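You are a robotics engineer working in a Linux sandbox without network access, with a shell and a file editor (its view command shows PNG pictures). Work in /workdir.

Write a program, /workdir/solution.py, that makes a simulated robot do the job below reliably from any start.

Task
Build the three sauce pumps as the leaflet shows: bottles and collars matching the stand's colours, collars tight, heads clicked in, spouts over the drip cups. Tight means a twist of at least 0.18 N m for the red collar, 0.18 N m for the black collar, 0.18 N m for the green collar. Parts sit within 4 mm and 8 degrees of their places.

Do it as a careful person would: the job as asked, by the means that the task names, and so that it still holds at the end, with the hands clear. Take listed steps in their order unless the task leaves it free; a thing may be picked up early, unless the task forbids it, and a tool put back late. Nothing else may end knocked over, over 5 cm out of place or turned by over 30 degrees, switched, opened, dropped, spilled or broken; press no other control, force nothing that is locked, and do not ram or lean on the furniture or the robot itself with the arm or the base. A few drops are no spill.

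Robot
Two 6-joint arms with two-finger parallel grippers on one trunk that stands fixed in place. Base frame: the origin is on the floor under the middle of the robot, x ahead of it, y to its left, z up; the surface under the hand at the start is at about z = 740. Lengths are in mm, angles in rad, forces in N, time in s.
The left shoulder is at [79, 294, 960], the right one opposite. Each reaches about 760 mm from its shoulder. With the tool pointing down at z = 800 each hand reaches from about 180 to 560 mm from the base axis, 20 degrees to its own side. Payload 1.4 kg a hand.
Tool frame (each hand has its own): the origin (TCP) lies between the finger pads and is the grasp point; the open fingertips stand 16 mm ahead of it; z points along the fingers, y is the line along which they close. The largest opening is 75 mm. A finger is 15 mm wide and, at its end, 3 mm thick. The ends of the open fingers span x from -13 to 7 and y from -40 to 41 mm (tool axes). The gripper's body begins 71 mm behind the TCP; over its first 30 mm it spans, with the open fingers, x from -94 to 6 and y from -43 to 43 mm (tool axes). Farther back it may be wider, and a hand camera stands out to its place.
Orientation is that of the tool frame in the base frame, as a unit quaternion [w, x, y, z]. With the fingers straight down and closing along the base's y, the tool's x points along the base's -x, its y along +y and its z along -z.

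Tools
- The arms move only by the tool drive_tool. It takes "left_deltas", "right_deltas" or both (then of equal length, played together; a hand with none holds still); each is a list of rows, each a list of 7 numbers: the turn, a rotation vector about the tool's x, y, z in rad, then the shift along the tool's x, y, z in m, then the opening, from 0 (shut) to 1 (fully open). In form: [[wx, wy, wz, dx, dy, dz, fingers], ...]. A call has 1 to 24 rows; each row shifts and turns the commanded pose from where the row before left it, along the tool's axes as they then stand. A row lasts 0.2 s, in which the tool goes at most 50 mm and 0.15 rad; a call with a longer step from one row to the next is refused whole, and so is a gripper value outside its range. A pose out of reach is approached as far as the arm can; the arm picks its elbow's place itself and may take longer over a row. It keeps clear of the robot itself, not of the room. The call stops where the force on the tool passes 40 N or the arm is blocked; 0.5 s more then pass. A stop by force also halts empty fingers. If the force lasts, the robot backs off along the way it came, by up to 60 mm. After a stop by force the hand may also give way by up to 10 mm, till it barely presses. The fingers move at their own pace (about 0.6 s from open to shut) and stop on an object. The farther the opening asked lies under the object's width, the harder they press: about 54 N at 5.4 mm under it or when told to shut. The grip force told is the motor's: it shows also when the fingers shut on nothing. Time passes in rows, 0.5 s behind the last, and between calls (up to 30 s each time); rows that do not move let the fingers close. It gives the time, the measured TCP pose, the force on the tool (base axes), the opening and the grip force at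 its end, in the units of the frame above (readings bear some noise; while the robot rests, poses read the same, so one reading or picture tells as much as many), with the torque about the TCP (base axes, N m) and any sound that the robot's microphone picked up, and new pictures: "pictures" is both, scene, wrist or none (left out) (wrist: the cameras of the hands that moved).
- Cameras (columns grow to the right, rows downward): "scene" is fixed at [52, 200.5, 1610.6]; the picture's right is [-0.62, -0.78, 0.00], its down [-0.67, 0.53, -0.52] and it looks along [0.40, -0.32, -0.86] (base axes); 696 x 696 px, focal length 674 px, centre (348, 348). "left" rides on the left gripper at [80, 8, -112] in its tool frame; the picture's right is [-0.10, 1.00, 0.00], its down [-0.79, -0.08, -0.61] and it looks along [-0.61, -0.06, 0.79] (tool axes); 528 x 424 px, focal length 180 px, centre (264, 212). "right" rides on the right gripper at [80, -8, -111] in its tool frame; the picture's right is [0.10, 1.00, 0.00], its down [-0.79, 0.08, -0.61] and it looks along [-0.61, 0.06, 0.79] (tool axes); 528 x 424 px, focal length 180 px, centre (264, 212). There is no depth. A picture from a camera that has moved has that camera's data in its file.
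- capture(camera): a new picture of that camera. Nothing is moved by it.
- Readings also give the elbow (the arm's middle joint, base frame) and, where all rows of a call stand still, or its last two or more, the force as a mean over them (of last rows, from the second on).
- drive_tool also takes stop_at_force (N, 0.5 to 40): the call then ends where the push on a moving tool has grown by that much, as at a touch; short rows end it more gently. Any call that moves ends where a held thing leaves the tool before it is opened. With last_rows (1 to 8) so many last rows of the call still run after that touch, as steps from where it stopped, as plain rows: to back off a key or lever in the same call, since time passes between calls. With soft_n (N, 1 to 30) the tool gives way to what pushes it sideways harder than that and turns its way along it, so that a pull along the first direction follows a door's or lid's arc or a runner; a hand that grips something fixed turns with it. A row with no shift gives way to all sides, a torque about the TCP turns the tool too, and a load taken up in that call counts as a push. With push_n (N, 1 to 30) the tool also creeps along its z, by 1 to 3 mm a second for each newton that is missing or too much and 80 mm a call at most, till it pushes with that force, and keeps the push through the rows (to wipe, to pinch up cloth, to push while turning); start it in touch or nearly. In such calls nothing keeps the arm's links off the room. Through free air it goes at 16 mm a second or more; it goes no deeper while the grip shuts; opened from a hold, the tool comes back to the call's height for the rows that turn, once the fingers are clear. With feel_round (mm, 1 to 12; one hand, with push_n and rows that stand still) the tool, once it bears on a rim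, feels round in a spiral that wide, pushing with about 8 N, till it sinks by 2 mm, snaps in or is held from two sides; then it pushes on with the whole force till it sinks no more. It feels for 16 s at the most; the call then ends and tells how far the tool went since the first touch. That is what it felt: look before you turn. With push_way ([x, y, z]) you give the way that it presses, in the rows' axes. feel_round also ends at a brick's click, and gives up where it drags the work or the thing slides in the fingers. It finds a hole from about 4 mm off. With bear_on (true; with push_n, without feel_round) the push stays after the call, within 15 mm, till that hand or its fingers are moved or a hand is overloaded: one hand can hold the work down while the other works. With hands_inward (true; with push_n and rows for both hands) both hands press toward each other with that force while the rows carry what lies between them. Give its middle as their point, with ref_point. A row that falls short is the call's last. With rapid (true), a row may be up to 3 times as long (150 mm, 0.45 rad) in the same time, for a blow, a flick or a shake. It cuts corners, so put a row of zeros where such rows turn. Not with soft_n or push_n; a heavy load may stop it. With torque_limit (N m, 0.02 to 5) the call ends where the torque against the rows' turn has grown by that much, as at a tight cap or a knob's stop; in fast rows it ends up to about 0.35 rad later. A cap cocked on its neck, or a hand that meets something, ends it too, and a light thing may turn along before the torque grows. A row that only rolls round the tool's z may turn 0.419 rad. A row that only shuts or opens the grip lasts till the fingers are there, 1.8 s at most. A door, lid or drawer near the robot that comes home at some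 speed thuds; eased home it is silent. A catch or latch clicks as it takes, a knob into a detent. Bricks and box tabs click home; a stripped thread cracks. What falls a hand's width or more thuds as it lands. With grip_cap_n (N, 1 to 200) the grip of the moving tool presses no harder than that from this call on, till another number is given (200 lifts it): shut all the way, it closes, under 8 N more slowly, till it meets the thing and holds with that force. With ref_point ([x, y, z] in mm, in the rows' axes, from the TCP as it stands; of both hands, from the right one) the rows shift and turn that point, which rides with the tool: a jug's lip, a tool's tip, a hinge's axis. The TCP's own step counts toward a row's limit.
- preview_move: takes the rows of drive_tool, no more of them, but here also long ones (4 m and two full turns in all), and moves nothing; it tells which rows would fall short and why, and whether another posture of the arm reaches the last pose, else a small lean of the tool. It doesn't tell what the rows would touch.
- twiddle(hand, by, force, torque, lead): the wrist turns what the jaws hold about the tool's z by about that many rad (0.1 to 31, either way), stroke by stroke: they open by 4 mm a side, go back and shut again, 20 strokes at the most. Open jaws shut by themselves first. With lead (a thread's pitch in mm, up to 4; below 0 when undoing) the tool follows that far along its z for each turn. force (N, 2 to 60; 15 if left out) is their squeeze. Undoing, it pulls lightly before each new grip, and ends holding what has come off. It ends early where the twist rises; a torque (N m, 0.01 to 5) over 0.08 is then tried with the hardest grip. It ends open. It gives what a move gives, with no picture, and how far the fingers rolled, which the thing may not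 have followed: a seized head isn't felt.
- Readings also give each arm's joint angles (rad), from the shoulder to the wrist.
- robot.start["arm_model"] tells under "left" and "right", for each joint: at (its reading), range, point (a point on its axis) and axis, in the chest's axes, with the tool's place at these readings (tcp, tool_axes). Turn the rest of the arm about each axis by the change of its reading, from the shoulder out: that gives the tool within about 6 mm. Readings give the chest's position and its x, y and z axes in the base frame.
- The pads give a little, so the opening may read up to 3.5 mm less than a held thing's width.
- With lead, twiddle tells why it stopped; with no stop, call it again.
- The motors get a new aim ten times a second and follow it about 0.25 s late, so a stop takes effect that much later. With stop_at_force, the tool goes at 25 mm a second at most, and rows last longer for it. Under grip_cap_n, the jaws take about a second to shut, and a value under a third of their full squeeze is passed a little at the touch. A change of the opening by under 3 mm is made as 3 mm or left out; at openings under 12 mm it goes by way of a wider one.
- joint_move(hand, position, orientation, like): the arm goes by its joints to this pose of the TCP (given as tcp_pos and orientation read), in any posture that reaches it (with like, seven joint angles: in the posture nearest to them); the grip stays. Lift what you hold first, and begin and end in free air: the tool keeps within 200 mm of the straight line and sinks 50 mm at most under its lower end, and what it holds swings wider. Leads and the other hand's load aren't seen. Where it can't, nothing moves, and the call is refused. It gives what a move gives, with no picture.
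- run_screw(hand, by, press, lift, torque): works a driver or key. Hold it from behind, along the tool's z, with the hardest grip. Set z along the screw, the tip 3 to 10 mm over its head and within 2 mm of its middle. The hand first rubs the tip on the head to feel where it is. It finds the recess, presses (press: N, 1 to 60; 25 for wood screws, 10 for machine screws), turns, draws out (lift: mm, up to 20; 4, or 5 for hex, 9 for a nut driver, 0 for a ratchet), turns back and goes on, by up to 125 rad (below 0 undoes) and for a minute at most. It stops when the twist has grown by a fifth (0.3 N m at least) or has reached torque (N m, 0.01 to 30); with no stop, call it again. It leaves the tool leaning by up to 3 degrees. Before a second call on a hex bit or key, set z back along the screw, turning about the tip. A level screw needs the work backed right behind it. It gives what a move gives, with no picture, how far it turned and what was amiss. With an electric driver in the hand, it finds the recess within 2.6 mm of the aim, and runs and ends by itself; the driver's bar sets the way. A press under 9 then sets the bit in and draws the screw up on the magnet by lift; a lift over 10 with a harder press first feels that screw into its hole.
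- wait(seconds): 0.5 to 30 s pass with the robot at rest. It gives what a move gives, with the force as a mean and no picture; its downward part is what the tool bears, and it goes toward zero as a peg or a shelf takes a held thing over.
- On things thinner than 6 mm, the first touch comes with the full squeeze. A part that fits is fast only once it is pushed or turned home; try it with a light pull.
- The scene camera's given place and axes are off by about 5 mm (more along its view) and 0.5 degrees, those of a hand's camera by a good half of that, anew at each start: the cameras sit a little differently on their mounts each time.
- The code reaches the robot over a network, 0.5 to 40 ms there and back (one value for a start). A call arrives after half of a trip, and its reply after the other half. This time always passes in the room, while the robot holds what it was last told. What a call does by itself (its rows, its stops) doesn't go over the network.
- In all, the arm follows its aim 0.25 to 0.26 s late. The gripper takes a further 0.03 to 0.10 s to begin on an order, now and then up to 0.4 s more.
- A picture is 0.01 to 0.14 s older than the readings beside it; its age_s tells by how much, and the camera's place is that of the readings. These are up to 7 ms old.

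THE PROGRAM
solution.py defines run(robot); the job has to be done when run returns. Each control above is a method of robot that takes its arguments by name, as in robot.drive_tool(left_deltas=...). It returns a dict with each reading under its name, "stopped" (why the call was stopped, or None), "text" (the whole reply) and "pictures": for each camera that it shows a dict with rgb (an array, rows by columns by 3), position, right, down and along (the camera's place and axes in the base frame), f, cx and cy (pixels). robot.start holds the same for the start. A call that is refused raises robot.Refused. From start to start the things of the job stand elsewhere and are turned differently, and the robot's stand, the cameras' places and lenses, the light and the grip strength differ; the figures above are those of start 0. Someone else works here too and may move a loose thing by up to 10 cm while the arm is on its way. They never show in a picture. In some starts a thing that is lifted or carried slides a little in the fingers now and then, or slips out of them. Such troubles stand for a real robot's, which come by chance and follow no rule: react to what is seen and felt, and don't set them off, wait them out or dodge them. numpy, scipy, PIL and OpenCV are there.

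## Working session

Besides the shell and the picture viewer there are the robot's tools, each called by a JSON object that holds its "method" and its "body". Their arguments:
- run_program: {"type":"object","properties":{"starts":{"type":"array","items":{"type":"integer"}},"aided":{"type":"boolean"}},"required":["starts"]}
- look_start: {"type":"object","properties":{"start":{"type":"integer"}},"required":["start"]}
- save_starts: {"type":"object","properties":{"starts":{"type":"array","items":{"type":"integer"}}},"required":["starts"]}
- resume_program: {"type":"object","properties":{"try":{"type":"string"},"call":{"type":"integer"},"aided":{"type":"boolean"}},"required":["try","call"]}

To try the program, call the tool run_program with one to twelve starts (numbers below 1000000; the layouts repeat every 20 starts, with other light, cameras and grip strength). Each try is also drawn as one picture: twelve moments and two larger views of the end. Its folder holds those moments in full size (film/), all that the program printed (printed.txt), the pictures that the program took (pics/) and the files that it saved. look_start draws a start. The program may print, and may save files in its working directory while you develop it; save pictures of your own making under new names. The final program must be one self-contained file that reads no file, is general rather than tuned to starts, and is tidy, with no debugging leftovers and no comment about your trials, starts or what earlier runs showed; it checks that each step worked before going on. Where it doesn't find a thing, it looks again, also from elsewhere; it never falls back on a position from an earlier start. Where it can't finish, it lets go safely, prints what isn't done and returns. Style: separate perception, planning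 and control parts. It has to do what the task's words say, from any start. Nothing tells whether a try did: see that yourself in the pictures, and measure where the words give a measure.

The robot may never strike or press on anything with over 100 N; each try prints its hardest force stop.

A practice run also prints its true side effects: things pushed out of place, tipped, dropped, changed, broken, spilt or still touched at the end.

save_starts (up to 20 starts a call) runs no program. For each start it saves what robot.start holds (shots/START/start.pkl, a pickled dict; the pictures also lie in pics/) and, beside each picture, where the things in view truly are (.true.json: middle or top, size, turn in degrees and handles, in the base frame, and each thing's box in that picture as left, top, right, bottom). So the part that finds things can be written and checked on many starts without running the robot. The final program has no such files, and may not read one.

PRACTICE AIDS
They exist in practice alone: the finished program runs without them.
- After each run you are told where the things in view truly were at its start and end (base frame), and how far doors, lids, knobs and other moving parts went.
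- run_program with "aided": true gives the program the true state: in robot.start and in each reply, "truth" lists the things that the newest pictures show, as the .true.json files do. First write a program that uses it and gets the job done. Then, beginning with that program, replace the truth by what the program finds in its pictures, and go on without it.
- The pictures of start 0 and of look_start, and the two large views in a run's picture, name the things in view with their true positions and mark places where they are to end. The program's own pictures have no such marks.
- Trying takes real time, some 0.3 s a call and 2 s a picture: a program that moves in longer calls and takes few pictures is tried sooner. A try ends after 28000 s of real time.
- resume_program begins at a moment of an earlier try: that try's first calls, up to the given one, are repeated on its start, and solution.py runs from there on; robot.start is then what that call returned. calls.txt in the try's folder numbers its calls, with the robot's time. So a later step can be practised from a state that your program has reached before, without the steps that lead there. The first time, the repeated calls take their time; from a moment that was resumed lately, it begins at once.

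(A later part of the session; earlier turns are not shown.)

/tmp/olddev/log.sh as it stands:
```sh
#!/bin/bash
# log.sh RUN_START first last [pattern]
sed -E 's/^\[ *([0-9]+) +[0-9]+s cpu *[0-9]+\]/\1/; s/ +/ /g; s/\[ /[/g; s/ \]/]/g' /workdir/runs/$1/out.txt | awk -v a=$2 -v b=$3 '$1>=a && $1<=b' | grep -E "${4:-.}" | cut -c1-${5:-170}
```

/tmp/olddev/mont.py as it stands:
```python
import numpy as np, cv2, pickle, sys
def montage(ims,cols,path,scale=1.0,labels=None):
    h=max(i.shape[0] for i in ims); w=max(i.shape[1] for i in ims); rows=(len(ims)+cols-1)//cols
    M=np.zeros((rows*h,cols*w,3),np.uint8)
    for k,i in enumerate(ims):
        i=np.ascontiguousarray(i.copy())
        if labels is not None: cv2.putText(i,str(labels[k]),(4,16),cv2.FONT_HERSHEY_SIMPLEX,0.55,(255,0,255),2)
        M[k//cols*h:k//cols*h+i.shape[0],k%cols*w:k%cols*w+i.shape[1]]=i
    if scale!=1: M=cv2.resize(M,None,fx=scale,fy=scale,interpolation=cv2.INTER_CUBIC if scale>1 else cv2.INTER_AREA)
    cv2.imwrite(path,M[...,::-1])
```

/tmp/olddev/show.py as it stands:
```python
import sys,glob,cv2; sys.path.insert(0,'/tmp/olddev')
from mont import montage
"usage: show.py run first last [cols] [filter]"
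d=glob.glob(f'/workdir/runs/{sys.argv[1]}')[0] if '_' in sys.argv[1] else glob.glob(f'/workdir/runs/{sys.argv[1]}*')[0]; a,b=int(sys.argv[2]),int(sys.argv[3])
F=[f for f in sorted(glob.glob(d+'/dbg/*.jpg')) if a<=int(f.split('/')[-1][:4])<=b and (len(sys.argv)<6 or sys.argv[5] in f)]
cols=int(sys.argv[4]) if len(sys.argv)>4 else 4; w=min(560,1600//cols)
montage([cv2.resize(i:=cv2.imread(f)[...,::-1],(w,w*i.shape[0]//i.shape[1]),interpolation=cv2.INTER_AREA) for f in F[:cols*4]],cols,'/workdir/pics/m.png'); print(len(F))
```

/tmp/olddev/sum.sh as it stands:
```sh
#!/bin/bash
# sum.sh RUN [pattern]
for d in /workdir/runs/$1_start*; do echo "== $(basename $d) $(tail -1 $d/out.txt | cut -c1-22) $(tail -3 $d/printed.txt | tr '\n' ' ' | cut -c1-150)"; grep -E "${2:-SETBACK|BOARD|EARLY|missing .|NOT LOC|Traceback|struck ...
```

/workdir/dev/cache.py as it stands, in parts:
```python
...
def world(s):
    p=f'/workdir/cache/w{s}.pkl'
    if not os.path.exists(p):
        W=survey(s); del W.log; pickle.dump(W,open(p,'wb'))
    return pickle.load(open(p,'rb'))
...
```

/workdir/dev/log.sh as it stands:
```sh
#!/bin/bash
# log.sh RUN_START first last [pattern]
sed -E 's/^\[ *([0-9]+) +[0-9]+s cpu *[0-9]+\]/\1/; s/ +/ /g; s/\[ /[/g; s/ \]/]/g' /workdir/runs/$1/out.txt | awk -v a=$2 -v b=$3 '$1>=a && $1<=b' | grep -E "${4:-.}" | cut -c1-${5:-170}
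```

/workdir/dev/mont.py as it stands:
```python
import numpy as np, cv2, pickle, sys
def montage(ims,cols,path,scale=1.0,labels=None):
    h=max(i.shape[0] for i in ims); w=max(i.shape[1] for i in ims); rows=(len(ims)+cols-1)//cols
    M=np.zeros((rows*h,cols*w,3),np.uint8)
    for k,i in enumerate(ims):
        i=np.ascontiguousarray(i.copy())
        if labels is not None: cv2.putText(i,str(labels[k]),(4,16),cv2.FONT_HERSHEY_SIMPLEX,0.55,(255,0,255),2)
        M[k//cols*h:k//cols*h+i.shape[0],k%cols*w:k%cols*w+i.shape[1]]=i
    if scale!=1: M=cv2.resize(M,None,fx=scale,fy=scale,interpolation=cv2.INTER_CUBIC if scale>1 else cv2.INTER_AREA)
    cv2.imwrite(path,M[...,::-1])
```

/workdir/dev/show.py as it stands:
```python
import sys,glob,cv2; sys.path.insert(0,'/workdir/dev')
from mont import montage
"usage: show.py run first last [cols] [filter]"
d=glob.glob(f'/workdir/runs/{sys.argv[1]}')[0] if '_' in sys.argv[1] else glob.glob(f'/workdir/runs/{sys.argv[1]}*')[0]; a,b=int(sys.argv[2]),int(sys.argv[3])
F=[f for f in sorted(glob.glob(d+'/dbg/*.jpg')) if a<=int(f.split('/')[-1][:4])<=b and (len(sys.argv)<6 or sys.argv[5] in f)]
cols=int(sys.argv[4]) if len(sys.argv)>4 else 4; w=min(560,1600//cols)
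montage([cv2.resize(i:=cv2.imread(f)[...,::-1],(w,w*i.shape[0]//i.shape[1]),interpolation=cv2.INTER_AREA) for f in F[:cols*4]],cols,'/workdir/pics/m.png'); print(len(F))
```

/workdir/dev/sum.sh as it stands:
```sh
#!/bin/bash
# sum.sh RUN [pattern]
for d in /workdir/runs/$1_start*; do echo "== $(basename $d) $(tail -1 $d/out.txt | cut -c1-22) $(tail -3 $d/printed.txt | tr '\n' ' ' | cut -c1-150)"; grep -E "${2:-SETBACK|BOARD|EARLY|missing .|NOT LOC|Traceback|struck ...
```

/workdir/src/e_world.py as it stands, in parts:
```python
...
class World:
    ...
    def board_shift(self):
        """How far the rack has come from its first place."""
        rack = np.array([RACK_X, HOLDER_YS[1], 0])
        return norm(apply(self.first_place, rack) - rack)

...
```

```bash
cd /workdir && dev/e <<'E'
sub('m_job','MOST_SETBACKS, FARTHEST_TOW = 7, 110.0','MOST_SETBACKS = 7')
sub('m_job','''        self.setbacks = Counter()
''','''        self.setbacks = Counter()
        self.farthest_tow = min(-self.world.base_pose[0, 3] - 330, 155)
''')
sub('m_job','self.world.board_shift() < FARTHEST_TOW - 20','self.world.board_shift() < self.farthest_tow - 20')
sub('m_job','-FARTHEST_TOW * EX','-self.farthest_tow * EX')
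E
grep -n "FARTHEST" src/*.py; dev/sum.sh 046 "SETBACK" 150 | head -90
```

```text
== 046_start120 [1147  1398s cpu 158]  All three pumps are built. 
72 SETBACK the way to the spring is blocked [ 181.63 -134.23 -3.4 ]
982 SETBACK the spring does not sit right [ 55.68 -80.56 131.9 ]
== 046_start121 [ 952  1148s cpu 119]  All three pumps are built. 
927 SETBACK the head is not clicked in with its spout over the cup None
== 046_start123 [1317  1754s cpu 224]  Not done: the spring of the green pump. Not done: the head of the green pump. 
219 SETBACK the fingers have missed the tube [ 242.85 -120.47 16.75]
458 SETBACK the black bottle does not go in None
606 SETBACK the tube is not where it was [ 268.5 -262.11 8.86]
1065 SETBACK no spring can be taken [ 276.28 -197.08 8. ]
1079 SETBACK no spring can be taken [ 276.17 -197.06 7.73]
1093 SETBACK no spring can be taken [ 276.22 -197.03 7.77]
1109 SETBACK no spring can be taken [ 276.45 -197.24 7.8 ]
1123 SETBACK no spring can be taken [ 276.09 -197.15 8.02]
1137 SETBACK no spring can be taken [ 276.19 -197.22 7.82]
1151 SETBACK no spring can be taken [ 276.57 -197.29 7.84]
== 046_start125 [1240  1587s cpu 213]  All three pumps are built. 
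362 SETBACK the tube does not sit right [55.45 -0.42 78.22]
888 SETBACK the spring does not go in None
952 SETBACK the spring is not where it was [-112.09 287.35 18.15]
1033 SETBACK the spring does not sit right [ 55.58 -80.96 131.9 ]
== 046_start127 [1228  1493s cpu 165]  All three pumps are built. 
106 SETBACK the drip cup does not sit right [ -9.09 -81.92 19.99]
175 SETBACK the drip cup is not where it was [-106.8 113.17 9.74]
967 SETBACK the head is not clicked in with its spout over the cup None
1143 SETBACK the head does not go in None
== 046_start128 [1137  1409s cpu 161]  All three pumps are built. 
966 SETBACK the head does not go in None
== 046_start129 [1620  2053s cpu 309]  All three pumps are built. 
150 SETBACK the drip cup is not where it was [ 78.35 196.11 9.38]
218 SETBACK the drip cup does not sit right [-14.11 1.71 20.58]
273 SETBACK the drip cup is not where it was [-131.88 36.22 10.85]
368 SETBACK the drip cup does not sit right [-9.18 85.33 20.42]
460 SETBACK the drip cup is not where it was [ 79.78 191.02 15.79]
610 SETBACK the green bottle does not go in None
819 SETBACK out of reach None
1045 SETBACK the black collar is not where it was [-127.97 226.72 8.2 ]
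1485 SETBACK the head does not go in None
== 046_start131 [1064  1383s cpu 184]  All three pumps are built. 
931 SETBACK the head is not clicked in with its spout over the cup None
== 046_start136 [1334  1506s cpu 151]  All three pumps are built. 
133 SETBACK the drip cup does not sit right [-12.46 0.47 19.74]
827 SETBACK the spring does not go in None
913 SETBACK the spring does not go in None
1000 SETBACK the spring does not go in None
1116 SETBACK the spring does not go in None
== 046_start137 [1401  2038s cpu 340]  All three pumps are built. 
375 SETBACK the tube is not where it was [-202.35 459.7 1.8 ]
425 SETBACK no tube is to be seen None
459 SETBACK no tube is to be seen None
494 SETBACK no tube is to be seen None
530 SETBACK no tube is to be seen None
609 SETBACK the tube is not where it was [323.39 268.17 50.06]
== 046_start138 [1276  1615s cpu 189]  All three pumps are built. 
122 SETBACK the way to the spring is blocked [178.27 -18.01 2.33]
216 SETBACK the drip cup does not sit right [-10.03 -0.37 19.16]
317 SETBACK the green bottle is not where it was [160.28 292.46 52.37]
943 SETBACK the spring does not go in None
1148 SETBACK the head is not clicked in with its spout over the cup None
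1204 SETBACK the head has left the hand [-62.27 205.35 184.1 ]
1204 drive_tool {} |  heard: thud stopped in row 8 (right hand): the held thing left the tool; the commanded pose is now the measured one
== 046_start139 [ 939  1103s cpu 118]  All three pumps are built. 
```

```bash
cd /workdir && dev/log.sh 046_start136 740 830 "" 170 | grep -v "  look\|  steer" | head -90
```

```text
742 look r 428 0.72 [0.24 0.15 -0.04 0.1 0.56 0.4]
742 track tube [-0.73 -0.33 -0.02] 82 0.47
742 mouth red [111.28]
742 TASK spring black place
742 PLAN take spring [155.36 -72.35 18.14] 3.28 r(150,-75,41 w14 tilt30) r(49,2,162 w14 tilt30)
747 look r 397 0.49 [-0. -0.07 -0.05 -0.13 -0.11 0.57]
747 refit spring [-0.05 0.21 0. 0.79 0.1 -0.43] 59 0.62
747 truth | true-est [-1.15 0.24 0.29] tilt 0 (est 0) yaw -104.0 age 0
747 room 2.62 3.11
750 look r 124 0.53 [-0.15 0.05 -0.17 -0.01 -0.83 -0.09]
750 refit spring [1.15 -0.76 -0. 0.55 1.47 -0.42] 37 0.6
750 at grip [1.2 -0.79 0.03 0.42 1.63 -1.41] [-6.2 -0.6 0.7]
753 shut 12.9 13.7 22.5
754 look r 116 0.54 [0.01 -0.15 0.12 -0.58 1.42 -0.08]
754 in hand spring [-0.19 -0.21 0.11 -0.15 0.13 -0.11]
756 look r 256 0.61 [0.03 0.23 0.04 -0.02 -0.66 -0.95]
756 slip? 23 0.4 24 0.63 7.68
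756 PLAN leave spring [156.39 -69.94 61.35] 1.76 r(52,-5,161 w14 tilt30)
758 look r 691 0.7 [-0.09 0.11 -0.06 1.12 -0.37 0.69]
758 slip? 22 0.62 26 0.67 0.65
760 look r 467 0.74 [0.01 0.02 0.12 0.1 0.23 -0.17]
760 steer [0.17 -0.43 -0.24] 106 0.59
760 seated black bottle [-0.2 0.12 -0.14] 26 0.46
760 seated black collar [0.21 -0.15 0.13] 34 0.64
760 seated tube [-0.12 0.06 -0.03] 46 0.69
762 steer [-0.13 -0.1 -0.18] 92 0.68
762 miss [-0.03 -1.07 1.2] [-0.28 0.61]
764 steer [0.25 -0.13 -0.] 89 0.69
764 miss [-0.03 -0.18 -0.34] [-0.02 0.46]
765 sink 8 5.94 [0.24 -0.35 3.2]
765 ENTERED 1.25 of 16.0 from [0.05 -0.18 4.66] | true-est [-1.65 -2.6 6.35] tilt 2 (est 0) yaw -75.0 age 1
766 steer [-0.41 -0.03 -0.26] 89 0.57
766 on rim at [0.31 0.38 -0.99]
766 slip? 24 0.57 14 0.74 3.96
766 depth says 1.33
769 steer [0.09 0.49 0.61] 92 0.63
769 miss [0.32 -0.49 -0.74] [-0.06 0.33]
771 steer [-0.01 -0.04 -0.04] 84 0.66
771 miss [-0.18 0.03 0.69] [0.1 0.08]
772 sink 7 5.94 [1.29 0.06 3.44]
773 sink 4 0.18 [2.39 -0.12 5.15]
773 ENTERED 1.9 of 16.0 from [-0.52 0.84 4.19] | true-est [-2.05 -3.34 7.] tilt 1 (est 0) yaw -75.0 age 2
774 steer [-0.26 0.05 -0.07] 91 0.58
774 on rim at [-0.21 2.07 -1.83]
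774 slip? 13 0.63 14 0.72 5.12
777 steer [0.55 -0.25 0.05] 89 0.69
777 miss [-0.77 0.96 -0.61] [0.27 -0.14]
779 steer [0.33 -0.42 -0.26] 91 0.68
779 miss [-0.43 0.46 0.09] [-0.1 -0.27]
781 steer [-0.05 -0.02 -0.02] 90 0.65
781 miss [-0.39 0.48 0.1] [-0.08 -0.25]
783 steer [-0.53 0.23 -0.01] 91 0.67
783 miss [1.57 -0.78 0.93] [-0.11 0.47]
784 sink 8 5.75 [0.32 -0.15 2.82]
784 ENTERED 1.3 of 16.0 from [1.35 0.34 4.43] | true-est [-0.42 -3.76 6.41] tilt 3 (est 0) yaw -76.0 age 1
785 steer [0.02 0.46 0.58] 95 0.63
785 on rim at [0.83 0.18 -1.89]
785 slip? 12 0.67 14 0.81 3.06
788 steer [0.07 -0.38 -0.39] 90 0.66
788 miss [0.06 -0.08 1.] [0.04 0.13]
789 sink 8 6.18 [1.49 -0.11 3.55]
790 sink 4 0.2 [1.67 -0.38 6.12]
790 ENTERED 1.87 of 16.0 from [-0.13 0.53 4.5] | true-est [-1.68 -3.28 7.97] tilt 3 (est 0) yaw -76.0 age 2
791 steer [0.01 0.08 0.11] 88 0.63
791 on rim at [-0.34 0.76 -1.98]
791 slip? 14 0.58 14 0.68 1.61
794 steer [0.56 -0.52 -0.27] 87 0.67
794 miss [-0.11 1.03 -0.35] [0.32 -0.13]
796 steer [0.26 0.03 0.2] 90 0.63
796 miss [-0.66 -0.11 -0.25] [0.28 0.24]
798 steer [0.05 -0.13 -0.1] 95 0.65
798 miss [-1.11 0.17 0.24] [0.15 -0.02]
800 steer [-0.06 -0.14 -0.18] 86 0.69
800 miss [-0.63 0.1 0.42] [0.15 0.02]
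801 sink 7 4.93 [1.88 0.33 2.99]
801 ENTERED 0.99 of 16.0 from [-0.78 -1.17 3.92] | true-est [-1.74 -3.31 5.09] tilt 3 (est 0) yaw -77.0 age 1
802 steer [-0.68 0.87 0.65] 88 0.63
802 on rim at [0.19 -0.89 -1.63]
802 slip? 13 0.72 13 0.82 9.82
805 steer [-0.27 0.27 0.16] 95 0.68
805 miss [0.42 -0.36 0.29] [-0.2 0.05]
807 steer [-0.14 0.21 0.16] 95 0.68
807 miss [0.34 -0.56 0.12] [-0.18 0.15]
809 steer [0.04 -0.05 -0.03] 94 0.67
809 miss [0.3 -0.51 0.14] [-0.16 0.2]
811 steer [-0.15 -0.18 -0.28] 89 0.67
811 miss [-0.63 0.28 -0.91] [0.05 0.24]
812 sink 7 4.86 [2.34 -0.25 3.91]
812 ENTERED 2.26 of 16.0 from [-0.43 1.01 2.59] | true-est [-1.16 -3.74 6.36] tilt 3 (est 0) yaw -77.0 age 1
813 steer [-0.16 -0.11 -0.23] 92 0.62
```

```bash
cd /workdir && python dev/show.py 046_start136 745 775 4 && echo ok
```

```text
13
ok
```

View /workdir/pics/m.png

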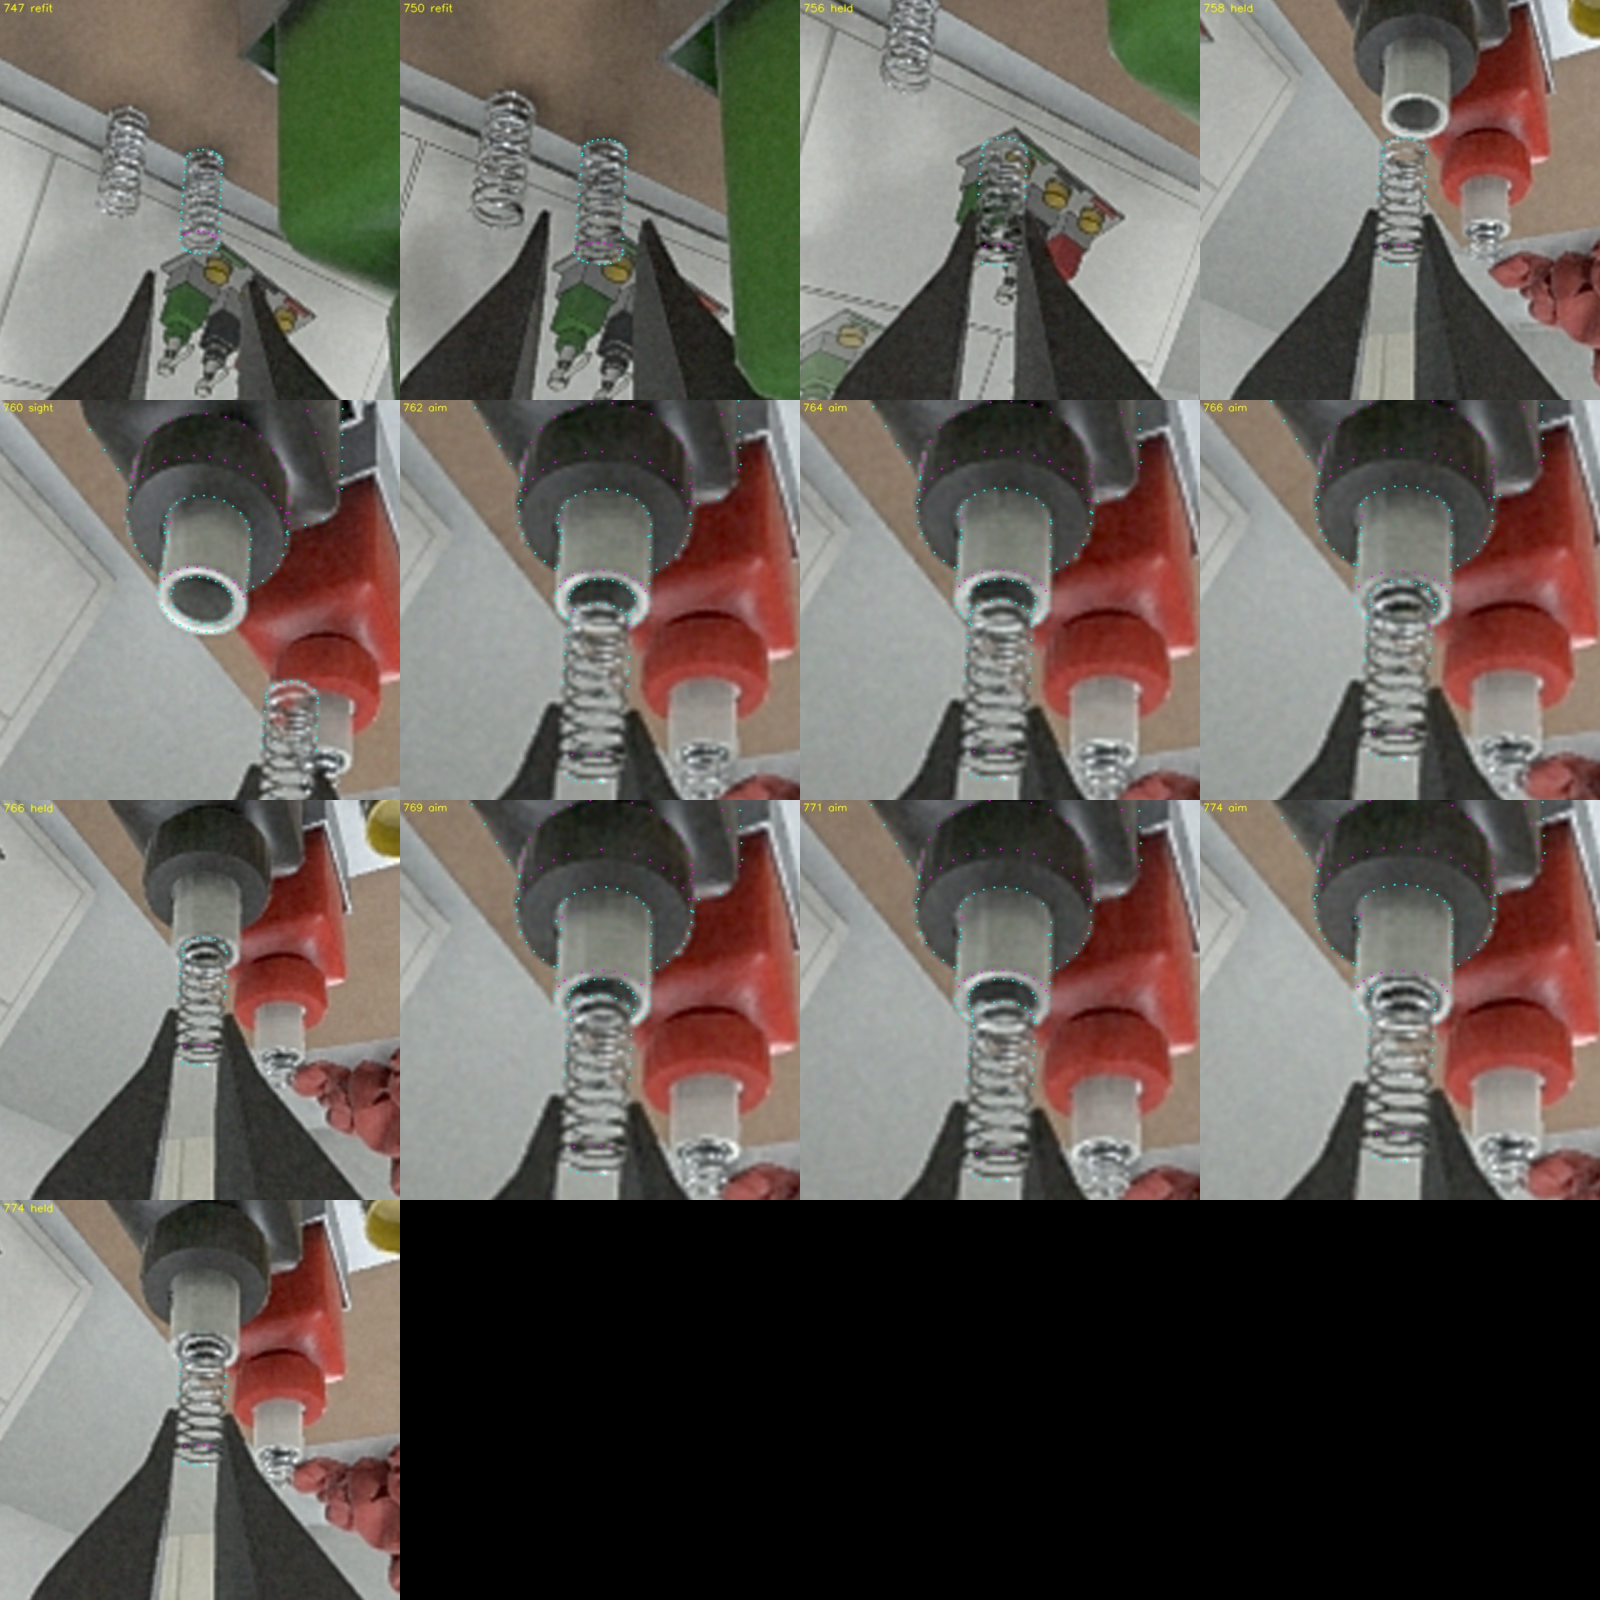

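```bash
cd /workdir && cat dev/dbg.py 2>/dev/null || cat src/dbg.py; dev/log.sh 046_start136 0 1400 "sits?\|ENTERED\|TASK\|depth says\|on rim" 190 | head -120
```

```text
"debug helpers for runs"
import pickle,time,os,sys,json
import numpy as np, cv2
np.set_printoptions(precision=1,suppress=True,linewidth=220)
STATE=dict(out=None,calls=0,time=0,n=0)
def P(*a):
    if STATE['out'] is None: STATE['out']=open('out.txt','a')
    print(f"[{STATE['calls']:4d} {STATE['time']:5.0f}s cpu{time.process_time():4.0f}]",*[round(float(x),2) if isinstance(x,(float,np.floating)) else x for x in a],file=STATE['out'],flush=True)
class Counting:
    def __init__(s,robot): s._r=robot; s.last=robot.start; s.truths=[(0,robot.start['truth'])] if robot.start.get('truth') else []; STATE['robot']=s
    def __getattr__(s,k):
        v=getattr(s._r,k)
        if not callable(v) or k=='Refused': return v
        def f(**kw):
            STATE['calls']+=1; r=v(**kw); STATE['time']=r.get('time',STATE['time'])
            if k=='capture' and r.get('truth'): s.truths=s.truths[-25:]+[(STATE['calls'],r['truth'])]
            if k!='capture':
                s.last=r
                with open('replies.txt','a') as o: print(STATE['calls'],k,{a:b for a,b in kw.items() if 'deltas' not in a},'|',' '.join(l for l in r['text'].split('\n') if not l.startswith(('left_','right_','chest','time'))),file=o)
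            return r
        return f
def snap(view,bodies,scene,tag,centre=None,half=70,sc=4):
    from dv import draw,around
    os.makedirs('dbg',exist_ok=True); STATE['n']+=1
    box=around(view,centre,half) if centre is not None else None
    im=draw(view,bodies,scene,sc=sc if box else 1.2,box=box,gamma=.75,r=14)
    cv2.putText(im,f"{STATE['calls']} {tag}",(4,16),0,.5,(255,255,0),1,cv2.LINE_AA)
    cv2.imwrite(f"dbg/{STATE['calls']:04d}_{STATE['n']:03d}_{tag.replace(' ','_')}.jpg",im[...,::-1])
D6=np.repeat([57.3,1],3)
def start_number():
    import re; m=re.search(r'start(\d+)',os.getcwd()); return int(m.group(1)) if m else 0
def describe(h):
    t=h.tool; return f"{h.arm.name[0]}({t[0,3]:.0f},{t[1,3]:.0f},{t[2,3]:.0f} w{h.width:.0f} tilt{np.degrees(np.arccos(np.clip(-t[2,2],-1,1))):.0f})"
def tell_truth(p):
    R=STATE.get('robot')
    if R is None or not R.truths: return ''
    from dv import board0
    B=board0(start_number()); T=[(c,t) for c,L in R.truths for t in L if p.kind.name.split()[-1] in t['name'] and p.kind.colour in t['name']]
    last=[x for x in T if x[0]==R.truths[-1][0] and np.linalg.norm(x[1]['centre']-B-p.middle)<25]
    c,t=min(last or T[::-1],key=lambda x:np.linalg.norm(x[1]['centre']-B-p.middle),default=(0,None))
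    return '' if t is None else f"| true-est {np.array(t['centre'])-B-p.middle} tilt {t['tilt']} (est {np.degrees(np.arccos(np.clip(p.pose[2,2],-1,1))):.0f}) yaw {t.get('yaw')} age {STATE['calls']-c}"
def kinds():
    import b_models as m
    return {str(k):k for k in m.KIT}
def checkpoint(job,task):
    import b_models as m
    K=kinds()
    class Pk(pickle.Pickler):
        def persistent_id(s,o):
            if isinstance(o,m.Kind): return ('k',str(o))
            if isinstance(o,m.Shape):
                for n,k in K.items():
                    if k.shape is o: return ('s',n)
                for n,k in enumerate([*m.GRIPPER.fingers,m.GRIPPER.palm,m.GRIPPER.camera]):
                    if k is o: return ('g',n)
            if isinstance(o,Counting): return ('r','')
    job.control.reply={k:v for k,v in job.control.reply.items() if k!='pictures'}
    os.makedirs('cp',exist_ok=True)
    import gzip
    with gzip.open(f"cp/{STATE['calls']}.pkl",'wb',compresslevel=1) as f: Pk(f).dump((job,STATE['calls']))
def restore(path,R=None):
    import b_models as m, gzip
    K=kinds()
    class U(pickle.Unpickler):
        def persistent_load(s,i): return R if i[0]=='r' else K[i[1]] if i[0]=='k' else K[i[1]].shape if i[0]=='s' else [*m.GRIPPER.fingers,m.GRIPPER.palm,m.GRIPPER.camera][i[1]]
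    job,STATE['calls']=U(gzip.open(path,'rb')).load(); return job
```

```bash
cd /workdir && cat dev/log.sh; dev/log.sh 046_start136 0 1400 "sits.|ENTERED|TASK|depth says|on rim" 190 | awk '$1>380' | head -120
```

```text
#!/bin/bash
# log.sh RUN_START first last [pattern]
sed -E 's/^\[ *([0-9]+) +[0-9]+s cpu *[0-9]+\]/\1/; s/ +/ /g; s/\[ /[/g; s/ \]/]/g' /workdir/runs/$1/out.txt | awk -v a=$2 -v b=$3 '$1>=a && $1<=b' | grep -E "${4:-.}" | cut -c1-${5:-170}
383 sits? tube [-0.25 0.08 0.] 72.16 84 0.73 free 0.76 [1.13 0.01 0. 0.02 2.08 0.16] | true-est [0.46 0.37 -0.22] tilt 0 (est 0) yaw -5.0 age 0
383 TASK tube green place
404 ENTERED 15.96 of 93.0 from [0.37 0.4 3.27] | true-est [0.01 0.44 15.73] tilt 1 (est 0) yaw 125.0 age 1
413 sits? tube [-0.06 0.02 0.] -108.93 99 0.81 free 0.84 [0.21 -0.64 -0. 1.28 0.44 -0.39] | true-est [-0.38 -0.01 -0.22] tilt 0 (est 0) yaw 125.0 age 0
413 TASK collar green place
443 ENTERED 9.36 of 16.9 from [-0.33 -0.57 3.34] | true-est [0.97 0.88 12.46] tilt 0 (est 0) yaw -115.0 age 2
450 sits? green collar [-0.23 0.09 0.] -108.28 57 0.76 free 0.85 [-3.69 -1.26 0.01 0.45 -1.32 -1.41] | true-est [0.08 0.9 21.34] tilt 0 (est 0) yaw -115.0 age 9
450 TASK collar green fasten
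518 sits? green collar [-0.07 -0.17 0.] -109.17 49 0.72 free 0.8 [1.69 -1.16 -0.01 0.28 0.31 -0.63] | true-est [0.14 0.8 27.] tilt 0 (est 0) yaw -115.0 age 77
518 TASK collar black place
544 ENTERED 12.37 of 16.9 from [0.13 -0.73 4.48] | true-est [0.24 -0.28 16.47] tilt 1 (est 0) yaw 110.0 age 1
552 sits? black collar [-0.06 -0.06 0.] -96.57 56 0.79 free 0.81 [-0.59 -1.24 0. 0.31 -0.09 0.11] | true-est [0.46 0.38 0.23] tilt 0 (est 0) yaw 110.0 age 0
552 TASK collar black fasten
618 sits? black collar [0.12 -0.28 0.] -97.29 56 0.49 free 0.57 [3.26 -1.06 0.03 0.67 1.23 -1.11] | true-est [0.1 -0.04 0.] tilt 0 (est 0) yaw -82.0 age 0
618 TASK collar red place
640 ENTERED 13.57 of 16.9 from [-0.26 0.13 4.9] | true-est [2.73 1.43 18.67] tilt 0 (est 0) yaw -90.0 age 1
648 sits? red collar [-0.08 0.05 0.] 132.59 22 0.78 free 0.78 [0.72 -0.23 0. 0.13 0.11 2.07] | true-est [-0.99 -0.02 -0.32] tilt 0 (est 0) yaw -90.0 age 0
648 TASK collar red fasten
710 sits? red collar [-0.19 0.21 0.] 133.09 60 0.7 free 0.75 [0.39 -0.08 0. -0.08 0.23 -0.44] | true-est [-0.34 0.28 0.] tilt 0 (est 0) yaw 78.0 age 0
710 TASK spring red place
736 ENTERED 17.6 of 16.0 from [-0.31 0.21 4.28] | true-est [1.26 2.94 22.7] tilt 0 (est 0) yaw 140.0 age 1
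742 TASK spring black place
765 ENTERED 1.25 of 16.0 from [0.05 -0.18 4.66] | true-est [-1.65 -2.6 6.35] tilt 2 (est 0) yaw -75.0 age 1
766 on rim at [0.31 0.38 -0.99]
766 depth says 1.33
773 ENTERED 1.9 of 16.0 from [-0.52 0.84 4.19] | true-est [-2.05 -3.34 7.] tilt 1 (est 0) yaw -75.0 age 2
774 on rim at [-0.21 2.07 -1.83]
784 ENTERED 1.3 of 16.0 from [1.35 0.34 4.43] | true-est [-0.42 -3.76 6.41] tilt 3 (est 0) yaw -76.0 age 1
785 on rim at [0.83 0.18 -1.89]
790 ENTERED 1.87 of 16.0 from [-0.13 0.53 4.5] | true-est [-1.68 -3.28 7.97] tilt 3 (est 0) yaw -76.0 age 2
791 on rim at [-0.34 0.76 -1.98]
801 ENTERED 0.99 of 16.0 from [-0.78 -1.17 3.92] | true-est [-1.74 -3.31 5.09] tilt 3 (est 0) yaw -77.0 age 1
802 on rim at [0.19 -0.89 -1.63]
812 ENTERED 2.26 of 16.0 from [-0.43 1.01 2.59] | true-est [-1.16 -3.74 6.36] tilt 3 (est 0) yaw -77.0 age 1
813 on rim at [-0.9 1.14 -2.02]
828 TASK spring black place
854 ENTERED -1.58 of 16.0 from [0.43 1.75 4.68] | true-est [0.46 1.19 1.53] tilt 0 (est 2) yaw -161.0 age 1
855 on rim at [-0.14 -2.32 1.5]
855 depth says -0.31
865 ENTERED -1.81 of 16.0 from [0.51 2.94 2.95] | true-est [1.88 3.9 -0.7] tilt 0 (est 2) yaw -161.0 age 1
866 on rim at [-0.29 -1.02 1.71]
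874 ENTERED -1.8 of 16.0 from [0.59 2.44 3.64] | true-est [1.52 5.42 -0.7] tilt 2 (est 1) yaw -161.0 age 1
875 on rim at [-0.31 -1.41 1.66]
881 ENTERED -2.1 of 16.0 from [0.89 3.35 3.09] | true-est [0.51 6.76 -1.99] tilt 2 (est 1) yaw -161.0 age 1
882 on rim at [0.22 -0.29 1.91]
886 ENTERED -1.83 of 16.0 from [0.85 3.65 3.78] | true-est [0.62 7.55 -0.73] tilt 2 (est 1) yaw -161.0 age 1
887 on rim at [0.24 -0.18 1.56]
897 ENTERED -2.35 of 16.0 from [0.43 4.72 3.19] | true-est [1.14 5.85 -1.25] tilt 3 (est 1) yaw -161.0 age 1
898 on rim at [-0.5 0.72 2.3]
914 TASK spring green place
941 ENTERED 0.57 of 16.0 from [-0.78 0.98 4.73] | true-est [0.87 1.63 5.68] tilt 4 (est 2) yaw -175.0 age 1
942 on rim at [0.71 -0.12 -0.31]
942 depth says 0.07
948 ENTERED 0.63 of 16.0 from [-0.92 0.89 3.84] | true-est [1.64 2.86 4.73] tilt 3 (est 1) yaw -175.0 age 1
949 on rim at [-0.8 0.37 -0.33]
953 ENTERED 0.37 of 16.0 from [-0.9 0.86 2.93] | true-est [1.85 2.52 3.48] tilt 2 (est 1) yaw -175.0 age 1
954 on rim at [-0.09 -0.51 0.03]
964 ENTERED 0.75 of 16.0 from [-0.09 1.37 3.11] | true-est [1.07 3.25 3.85] tilt 2 (est 1) yaw -174.0 age 1
965 on rim at [0.2 0.68 -0.27]
975 ENTERED 0.37 of 16.0 from [-0.95 1.07 3.49] | true-est [1.3 4.86 3.48] tilt 2 (est 1) yaw -175.0 age 1
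976 on rim at [-1. -0.01 -0.14]
984 ENTERED -0.19 of 16.0 from [-0.54 -0.18 3.44] | true-est [1.97 2.95 2.92] tilt 1 (est 1) yaw -175.0 age 1
985 on rim at [-0.14 -2.59 0.49]
1001 TASK spring green place
1026 ENTERED 17.01 of 16.0 from [0.25 -0.16 5.92] | true-est [2.87 0.28 20.11] tilt 1 (est 0) yaw 139.0 age 1
1033 TASK spring black place
1063 ENTERED 1.1 of 16.0 from [0. 0.07 4.33] | true-est [0.25 0.94 6.2] tilt 4 (est 0) yaw 175.0 age 1
1064 on rim at [0.29 -0.47 -0.94]
1064 depth says 0.94
1072 ENTERED 1.96 of 16.0 from [-0.24 1.3 3.23] | true-est [-0.46 0.28 6.06] tilt 4 (est 0) yaw 175.0 age 1
1073 on rim at [0.07 1.21 -1.41]
1079 ENTERED 0.69 of 16.0 from [-0.3 0.5 3.71] | true-est [0.69 1.28 4.79] tilt 5 (est 0) yaw 175.0 age 1
1080 on rim at [0.07 -0.43 -1.1]
1090 ENTERED 1.42 of 16.0 from [0.22 0.35 3.1] | true-est [-0.48 1.18 5.52] tilt 5 (est 0) yaw 175.0 age 1
1091 on rim at [0.3 0.1 -1.45]
1096 ENTERED 2.38 of 16.0 from [-0.76 1.58 4.84] | true-est [-0.82 1.61 8.48] tilt 5 (est 0) yaw 175.0 age 2
1097 on rim at [-0.59 1.73 -1.77]
1101 ENTERED 1.38 of 16.0 from [-0.66 1.09 3.64] | true-est [-0.28 1.28 5.48] tilt 5 (est 0) yaw 175.0 age 1
1102 on rim at [0.19 0.39 -1.8]
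1117 TASK spring black place
1143 ENTERED 15.99 of 16.0 from [-0.39 -0.35 5.32] | true-est [1.85 0.53 22.09] tilt 0 (est 0) yaw 79.0 age 1
1150 TASK head red place
1178 ENTERED 9.94 of 22.9 from [-0.08 0.03 4.31] | true-est [0.06 0.94 13.9] tilt 3 (est 0) yaw -89.0 age 1
1186 TASK head red fasten
1203 TASK head black place
1230 ENTERED 16.66 of 22.9 from [-1.27 0.17 4.44] | true-est [-4.72 56.28 -7.48] tilt 0 (est 0) yaw -80.0 age 36
1237 TASK head black fasten
1256 TASK head green place
1304 ENTERED 19.31 of 22.9 from [-0.26 0.21 5.13] | true-est [-0.35 0.25 24.16] tilt 2 (est 0) yaw -141.0 age 1
1311 TASK head green fasten
1333 sits? drip cup [0.06 0.08 0.] 0.1 91 0.71 free 0.71 [-0.23 0.79 0. -0.26 -0.07 -0.02] | true-est [-0.06 -0.08 0.5] tilt 0 (est 0) yaw -21.0 age 0
1333 sits? drip cup [0.02 -0.01 0.] 131.97 79 0.68 free 0.72 [0.68 0.96 0. -0.34 0.28 0.26] | true-est [-0.02 0.01 0.5] tilt 0 (est 0) yaw -111.0 age 0
1333 sits? drip cup [-0.35 -0.1 0.] 0.03 102 0.7 free 0.71 [-0.6 1.88 0. -0.61 -0.25 0.3] | true-est [0.35 0.1 0.5] tilt 0 (est 0) yaw -63.0 age 0
```

```bash
cd /workdir && ls runs/046_start136 | head -20; ls runs/046_start136/pics | sed -n 1,12p; ls runs/046_start136/pics | wc -l; cat dev/replay.py; cat src/j_control.py
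```

```text
calls.txt
cp
dbg
film
film.png
out.txt
pics
printed.txt
replies.txt
solution.py
000_left.json
000_left.png
000_right.json
000_right.png
000_scene.json
000_scene.png
003_left.json
003_left.png
006_left.json
006_left.png
007_left.json
007_left.png
910
"rebuild located views of earlier runs"
import sys; sys.path[:0]=['/workdir/src','/workdir/dev']
import dbg,glob,os,re,json,pickle,gzip
from m_job import *
from dv import draw,around,crop
from mont import montage
dbg.P=lambda *a:None
import e_world,f_detect,f_track
for m in (e_world,f_detect,f_track): m.P=lambda *a:None; m.snap=lambda *a,**k:None
def lines(run): return [(int(l[1:5]),' '.join(l.split(']',1)[1].split())) for l in open(f'/workdir/runs/{run}/out.txt') if l.startswith('[')]
def cps(run): return sorted(int(os.path.basename(f)[:-4]) for f in glob.glob(f'/workdir/runs/{run}/cp/*.pkl'))
def job_at(run,call): return dbg.restore(f'/workdir/runs/{run}/cp/{max(c for c in cps(run) if c<=call)}.pkl')
import functools
@functools.cache
def pic_names(run):
    F=sorted((f[:-4] for f in glob.glob(f'/workdir/runs/{run}/pics/*.png') if not os.path.basename(f).startswith('000')),key=lambda f:int(os.path.basename(f).split('_')[0]))
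    C=[int(l.split()[0]) for l in open(f'/workdir/runs/{run}/calls.txt') if l.strip().endswith('capture')]
    assert len(F)==len(C),(len(F),len(C)); return dict(zip(C,F))
def picture(run,call,cam):
    f=pic_names(run)[call]; assert cam in f; p=json.load(open(f+'.json')); p['rgb']=cv2.imread(f+'.png')[...,::-1].copy(); return p
def put_arm(job,run,call,arm,opening):
    p=picture(run,call,arm.name)
    if not hasattr(arm,'nominal'):
        s=int(run.split('start')[1]); st=pickle.load(open(f'/workdir/shots/{s%20}/start.pkl','rb'))
        arm.nominal=inverse(reading_pose(st,arm.name))@picture_pose(st['pictures'][arm.name])
    arm.q=arm.chain.inverse((picture_pose(p)@inverse(arm.nominal))[None])[0][0]; arm.opening=opening
    return p
def view_at(job,run,call,arm,opening,unsure=()):
    p=put_arm(job,run,call,arm,opening); arm.model.wander=None
    return hand_view(job.world,arm,p,unsure)
def dump(obj,path):
    import b_models as m
    K=dbg.kinds()
    class Pk(pickle.Pickler):
        def persistent_id(s,o):
            if isinstance(o,m.Kind): return ('k',str(o))
            if isinstance(o,m.Shape):
                for n,k in K.items():
                    if k.shape is o: return ('s',n)
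                for n,k in enumerate([*m.GRIPPER.fingers,m.GRIPPER.palm,m.GRIPPER.camera]):
                    if k is o: return ('g',n)
    with gzip.open(path,'wb',compresslevel=1) as f: Pk(f).dump((obj,0))
load=dbg.restore
from i_plans import *

# ======================================================================================================================
# Control
# ======================================================================================================================

LIGHT_PUSH, SINK_PER_ROW = 3.0, 1.9


class Setback(Exception):
    """A step did not come off; the job looks again, about the place if one is given, and tries anew."""

    def __init__(self, reason, place=None):
        super().__init__(reason)
        self.place = place


def reading_pose(reply, name):
    w, x, y, z = reply[f"{name}_orientation"]
    return frame(Rotation.from_quat([x, y, z, w]).as_matrix(), reply[f"{name}_tcp_pos"])


class Controller:
    """Drives the arms to poses on the board and keeps the world's record of them up to date."""

    def __init__(self, robot, world):
        self.robot, self.world = robot, world
        self.fingers = {arm: min(1.0, robot.start[f"{arm.name}_opening"] / MAX_OPENING) for arm in world.arms}
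        self.reply = self._note(robot.start)
        for arm in world.arms:
            arm.mount = inverse(reading_pose(robot.start, arm.name)) @ picture_pose(robot.start["pictures"][arm.name])

    def _note(self, reply):
        for arm in self.world.arms:
            arm.q = arm.chain.sharpen(np.delete(reply[f"{arm.name}_joint angles"], 2), reply[f"{arm.name}_tcp_pos"])
            arm.opening = reply[f"{arm.name}_opening"]
            if arm.held:
                arm.held.pose = arm.tool @ arm.in_hand
        return reply

    def picture(self, camera):
        return self.robot.capture(camera=camera)["pictures"][camera]

    def force(self, arm):
        return np.array(self.reply.get(f"{arm.name}_mean force") or self.reply[f"{arm.name}_wrist_force"])

    def twist(self, arm):
        return self.reply[f"{arm.name}_wrist_torque"][2]

    def _listen(self, arm):
        """A head that the hand works on snaps as it goes home, and pops as it comes out again."""
        sounds = re.findall(r"snap|click|pop", self.reply["text"].partition("heard")[2])
        heads = [part for part in self.world.parts if part.kind is HEAD and part.station]
        if sounds and heads:
            min(heads, key=lambda head: norm(head.pose[:3, 3] - arm.tool[:3, 3])).fast = sounds[-1] != "pop"

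    @staticmethod
    def check_reach(arm, steps):
        """Refuses rows that would stretch the arm out, since it cannot be steered there."""
        poses = itertools.accumulate(frame(rot(steps[:, :3]), steps[:, 3:]), np.matmul, initial=arm.chain.forward(arm.q))
        bend = arm.chain.inverse(np.array(list(poses)))[0][:, 2] - ELBOW_SET
        if bend.min() < min(bend[0] - 0.02, LEAST_BEND - 0.06):
            raise Setback("out of reach")

    def drive(self, arm, steps, **options):
        """Plays rows of turn and shift, in rad and mm."""
        self.check_reach(arm, np.asarray(steps))
        rows = [[*map(float, step[:3]), *map(float, step[3:] / 1000), self.fingers[arm]] for step in np.asarray(steps)]
        for first in range(0, len(rows), 24):
            try:
                reply = self.robot.drive_tool(**{f"{arm.name}_deltas": rows[first:first + 24]}, **options)
            except self.robot.Refused as refusal:
                raise Setback(str(refusal)) from refusal
            self.reply = self._note(reply)
            self._listen(arm)
            self._check_hold(arm)
            if reply["stopped"]:
                raise Setback(reply["stopped"], arm.tool[:3, 3])
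            if "would meet" in reply["text"]:
                raise Setback("the robot is in its own way")

    def _check_hold(self, arm):
        part = arm.held
        if part and arm.opening < 2.5:
            self.world.parts.remove(part)
            arm.held = None
            raise Setback(f"the {part.kind} has left the hand", part.middle)
        if part and arm.opening < arm.held_width - 4:
            arm.held_width = arm.opening
            raise Setback(f"the {part.kind} has shifted in the hand")

    def rest(self, arm, rows=2, **options):
        self.drive(arm, np.zeros((rows, 6)), **options)

    def set_fingers(self, arm, width, **options):
        self.fingers[arm] = float(np.clip(width / MAX_OPENING, 0, 1))
        self.rest(arm, 1, **options)

    def shut(self, arm, force):
        self.set_fingers(arm, 0, grip_cap_n=force)
        self.rest(arm)

    def release(self, arm, width):
        arm.held = None
        self.set_fingers(arm, width)
        self.rest(arm)

    @staticmethod
    def steps_along(arm, postures, pace, gentle=True):
        """Rows that lead through closely spaced postures at a pace in mm a row, starting and ending gently."""
        poses = arm.chain.forward(postures)
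        small = pose_step(poses[:-1], poses[1:])
        length = np.r_[0, np.cumsum(np.maximum(norm(small[:, 3:]), min(pace, 40) / 0.12 * norm(small[:, :3])))] + 1e-9
        marks = [0.0]
        while marks[-1] < length[-1]:
            room = min(marks[-1], length[-1] - marks[-1])
            marks.append(marks[-1] + (min(pace, 8 + 0.7 * room) if gentle else pace))
        marks = np.array(marks) * length[-1] / marks[-1]
        poses = arm.chain.forward(np.stack([np.interp(marks, length, column) for column in postures.T], -1))
        local = inverse(poses[:-1]) @ poses[1:]
        return np.c_[rotvec(local[:, :3, :3]), local[:, :3, 3]]

    def follow(self, arm, path, pace):
        """Goes through free air along straight ways between postures."""
        fine = np.vstack([np.linspace(a, b, 40) for a, b in zip([arm.q, *path[1:]], path[1:])])
        self.drive(arm, self.steps_along(arm, fine, pace))
        if joint_way(arm.q, path[-1]) > 14:
            self.drive(arm, self.steps_along(arm, np.linspace(arm.q, path[-1], 10), pace))

    def go(self, arm, posture):
        """Takes the arm to a posture by a free way, with the other arm out of it."""
        if posture is not HOME:
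            self.park(self.world.other(arm))
        legs = plan_path(Space.of(self.world, arm), posture)
        if not legs:
            raise Setback("no free way")
        for path, pace in legs:
            self.follow(arm, path, pace)

    def park(self, arm):
        if joint_way(arm.q, HOME) > 60:
            self.go(arm, HOME)

    def glide(self, arm, goal, pace=15.0, **options):
        """Moves the tool straight to a pose."""
        if arm.model.solve(goal)[1] < -0.03:
            raise Setback("out of reach")
        start, end = arm.chain.forward(np.array([arm.q, arm.readings_for(goal)]))
        postures = arm.chain.inverse(blend(start, end, np.linspace(0, 1, 12)))[0]
        self.drive(arm, self.steps_along(arm, postures, pace, pace > 8), **options)

    def settle(self, arm, goal, tolerance=1.0, tries=3):
        """Glides to a pose in free air, and on till the readings agree with it."""
        for _ in range(tries):
            way, turn = gap_between(arm.tool, goal)
            if way < tolerance and turn < tolerance * 0.6 * DEG:
                return
            self.glide(arm, goal)

    @staticmethod
    def downward(arm, force):
        """The options of a call that pushes straight down."""
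        return {"push_n": force, "push_way": [float(v) for v in -arm.tool[2, :3]]}

    def press(self, arm, force, rows):
        self.rest(arm, rows, **self.downward(arm, force))

    def sink(self, arm, distance):
        """Lowers the tool with a light push till it has gone that far or is held up; gives how far it went."""
        start, gone = arm.tool[2, 3], 0.0
        while gone < distance - 1.5:
            rows = int(np.clip((distance - gone) / SINK_PER_ROW + 0.5, 2, 12))
            self.press(arm, LIGHT_PUSH, rows)
            before, gone = gone, start - arm.tool[2, 3]
            P('  sink', rows, gone - before, self.force(arm))  #dbg
            if gone - before < 0.4 * SINK_PER_ROW * rows:
                break
        return gone

    def swing(self, arm, centre, angle, rise=0.0):
        """Turns the tool about the vertical through a point, and lets it rise or sink meanwhile."""
        shares = np.linspace(0, 1, int(abs(angle) / 0.1) + 3)[1:]
        poses = [shift(t * rise * EZ) @ turned(arm.tool, rot(t * angle * EZ), centre) for t in shares]
        self.drive(arm, self.steps_along(arm, np.array([arm.q, *map(arm.readings_for, poses)]), 40, False))
```

```bash
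cd /workdir && dev/log.sh 046_start136 828 900 "" 170 | grep -v " look\| steer" | head -70; python dev/show.py 046_start136 832 876 5
```

```text
828 TASK spring black place
828 PLAN take spring [-74.94 210.76 18.15] 2.04 r(-74,210,39 w14 tilt20) r(55,-1,161 w14 tilt20)
832 refit spring [-0.06 -0.02 -0.03 0.43 0.01 -0.18] 57 0.78
832 truth | true-est [0.51 0.23 0.03] tilt 0 (est 0) yaw -109.0 age 0
832 room 6.0 6.0
835 refit spring [0.12 -0.01 0.01 -0.29 0.85 -0.13] 36 0.65
835 at grip [0.04 0.36 0.12 -1.5 2.05 -0.76] [-0.2 -0.8 1.6]
838 shut 12.9 13.7 23.6
839 in hand spring [0.07 -0.85 0.02 -0.83 0.05 -0.56]
841 slip? 9 0.78 12 0.89 0.5
841 PLAN leave spring [-74.29 211.74 61.19] 1.83 r(55,-0,159 w14 tilt21)
843 slip? 10 0.51 10 0.89 2.8
845 seated black bottle [-0.14 -0.2 0.05] 28 0.85
845 seated black collar [0.12 0.14 0.07] 13 0.87
845 seated tube [0.01 0.05 0.24] 46 0.84
847 miss [-1.4 -2.74 0.19] [0.07 -0.7]
849 miss [0.41 0.34 0.8] [-0.13 -0.71]
851 miss [1.29 -1.6 2.08] [-0.11 0.05]
853 miss [-0.11 -1.8 -0.32] [-0.05 -0.2]
854 sink 8 3.14 [2.75 -0.68 4.18]
854 ENTERED -1.58 of 16.0 from [0.43 1.75 4.68] | true-est [0.46 1.19 1.53] tilt 0 (est 2) yaw -161.0 age 1
855 on rim at [-0.14 -2.32 1.5]
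855 slip? 10 0.68 11 0.75 0.96
855 depth says -0.31
858 miss [-0.55 -0.18 0.66] [0.06 0.26]
860 miss [-0.34 -1.21 0.92] [-0.2 -0.14]
862 miss [-0.14 -1.81 0.14] [-0.2 -0.48]
864 miss [-0.04 -0.9 -0.55] [-0.2 -0.89]
865 sink 7 1.17 [3.06 -0.55 4.67]
865 ENTERED -1.81 of 16.0 from [0.51 2.94 2.95] | true-est [1.88 3.9 -0.7] tilt 0 (est 2) yaw -161.0 age 1
866 on rim at [-0.29 -1.02 1.71]
866 slip? 11 0.62 10 0.79 1.9
869 miss [-0.03 -2.38 0.16] [0.08 0.22]
871 miss [-0.03 -1.02 0.06] [0.13 0.]
873 miss [-0.18 0.41 0.14] [0.19 -0.04]
874 sink 7 1.87 [2.12 -0.41 4.51]
874 ENTERED -1.8 of 16.0 from [0.59 2.44 3.64] | true-est [1.52 5.42 -0.7] tilt 2 (est 1) yaw -161.0 age 1
875 on rim at [-0.31 -1.41 1.66]
875 slip? 10 0.78 11 0.79 0.87
878 miss [-0.09 -0.81 -0.43] [0.14 0.01]
880 miss [-0.25 -0.27 -0.41] [0.18 -0.13]
881 sink 7 1.02 [4.24 -0.3 4.41]
881 ENTERED -2.1 of 16.0 from [0.89 3.35 3.09] | true-est [0.51 6.76 -1.99] tilt 2 (est 1) yaw -161.0 age 1
882 on rim at [0.22 -0.29 1.91]
882 slip? 10 0.64 11 0.84 2.05
885 miss [-0.42 -0.09 0.28] [0. -0.22]
886 sink 7 1.98 [1.12 -0.12 4.32]
886 ENTERED -1.83 of 16.0 from [0.85 3.65 3.78] | true-est [0.62 7.55 -0.73] tilt 2 (est 1) yaw -161.0 age 1
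887 on rim at [0.24 -0.18 1.56]
887 slip? 10 0.58 11 0.72 2.83
890 miss [-0.16 -2.36 -0.49] [-0.04 0.33]
892 miss [-0.16 -2.2 0.31] [-0.17 0.33]
894 miss [0.65 -0.86 0.34] [0.04 0.15]
896 miss [0.13 -0.78 -0.31] [0.19 0.17]
897 sink 7 0.86 [1.82 -0.76 3.98]
897 ENTERED -2.35 of 16.0 from [0.43 4.72 3.19] | true-est [1.14 5.85 -1.25] tilt 3 (est 1) yaw -161.0 age 1
898 on rim at [-0.5 0.72 2.3]
898 slip? 10 0.76 11 0.79 0.78
900 PLAN leave spring [54.53 -2.15 179.1] 0.08 r(-29,179,37 w14 tilt21)
22
```

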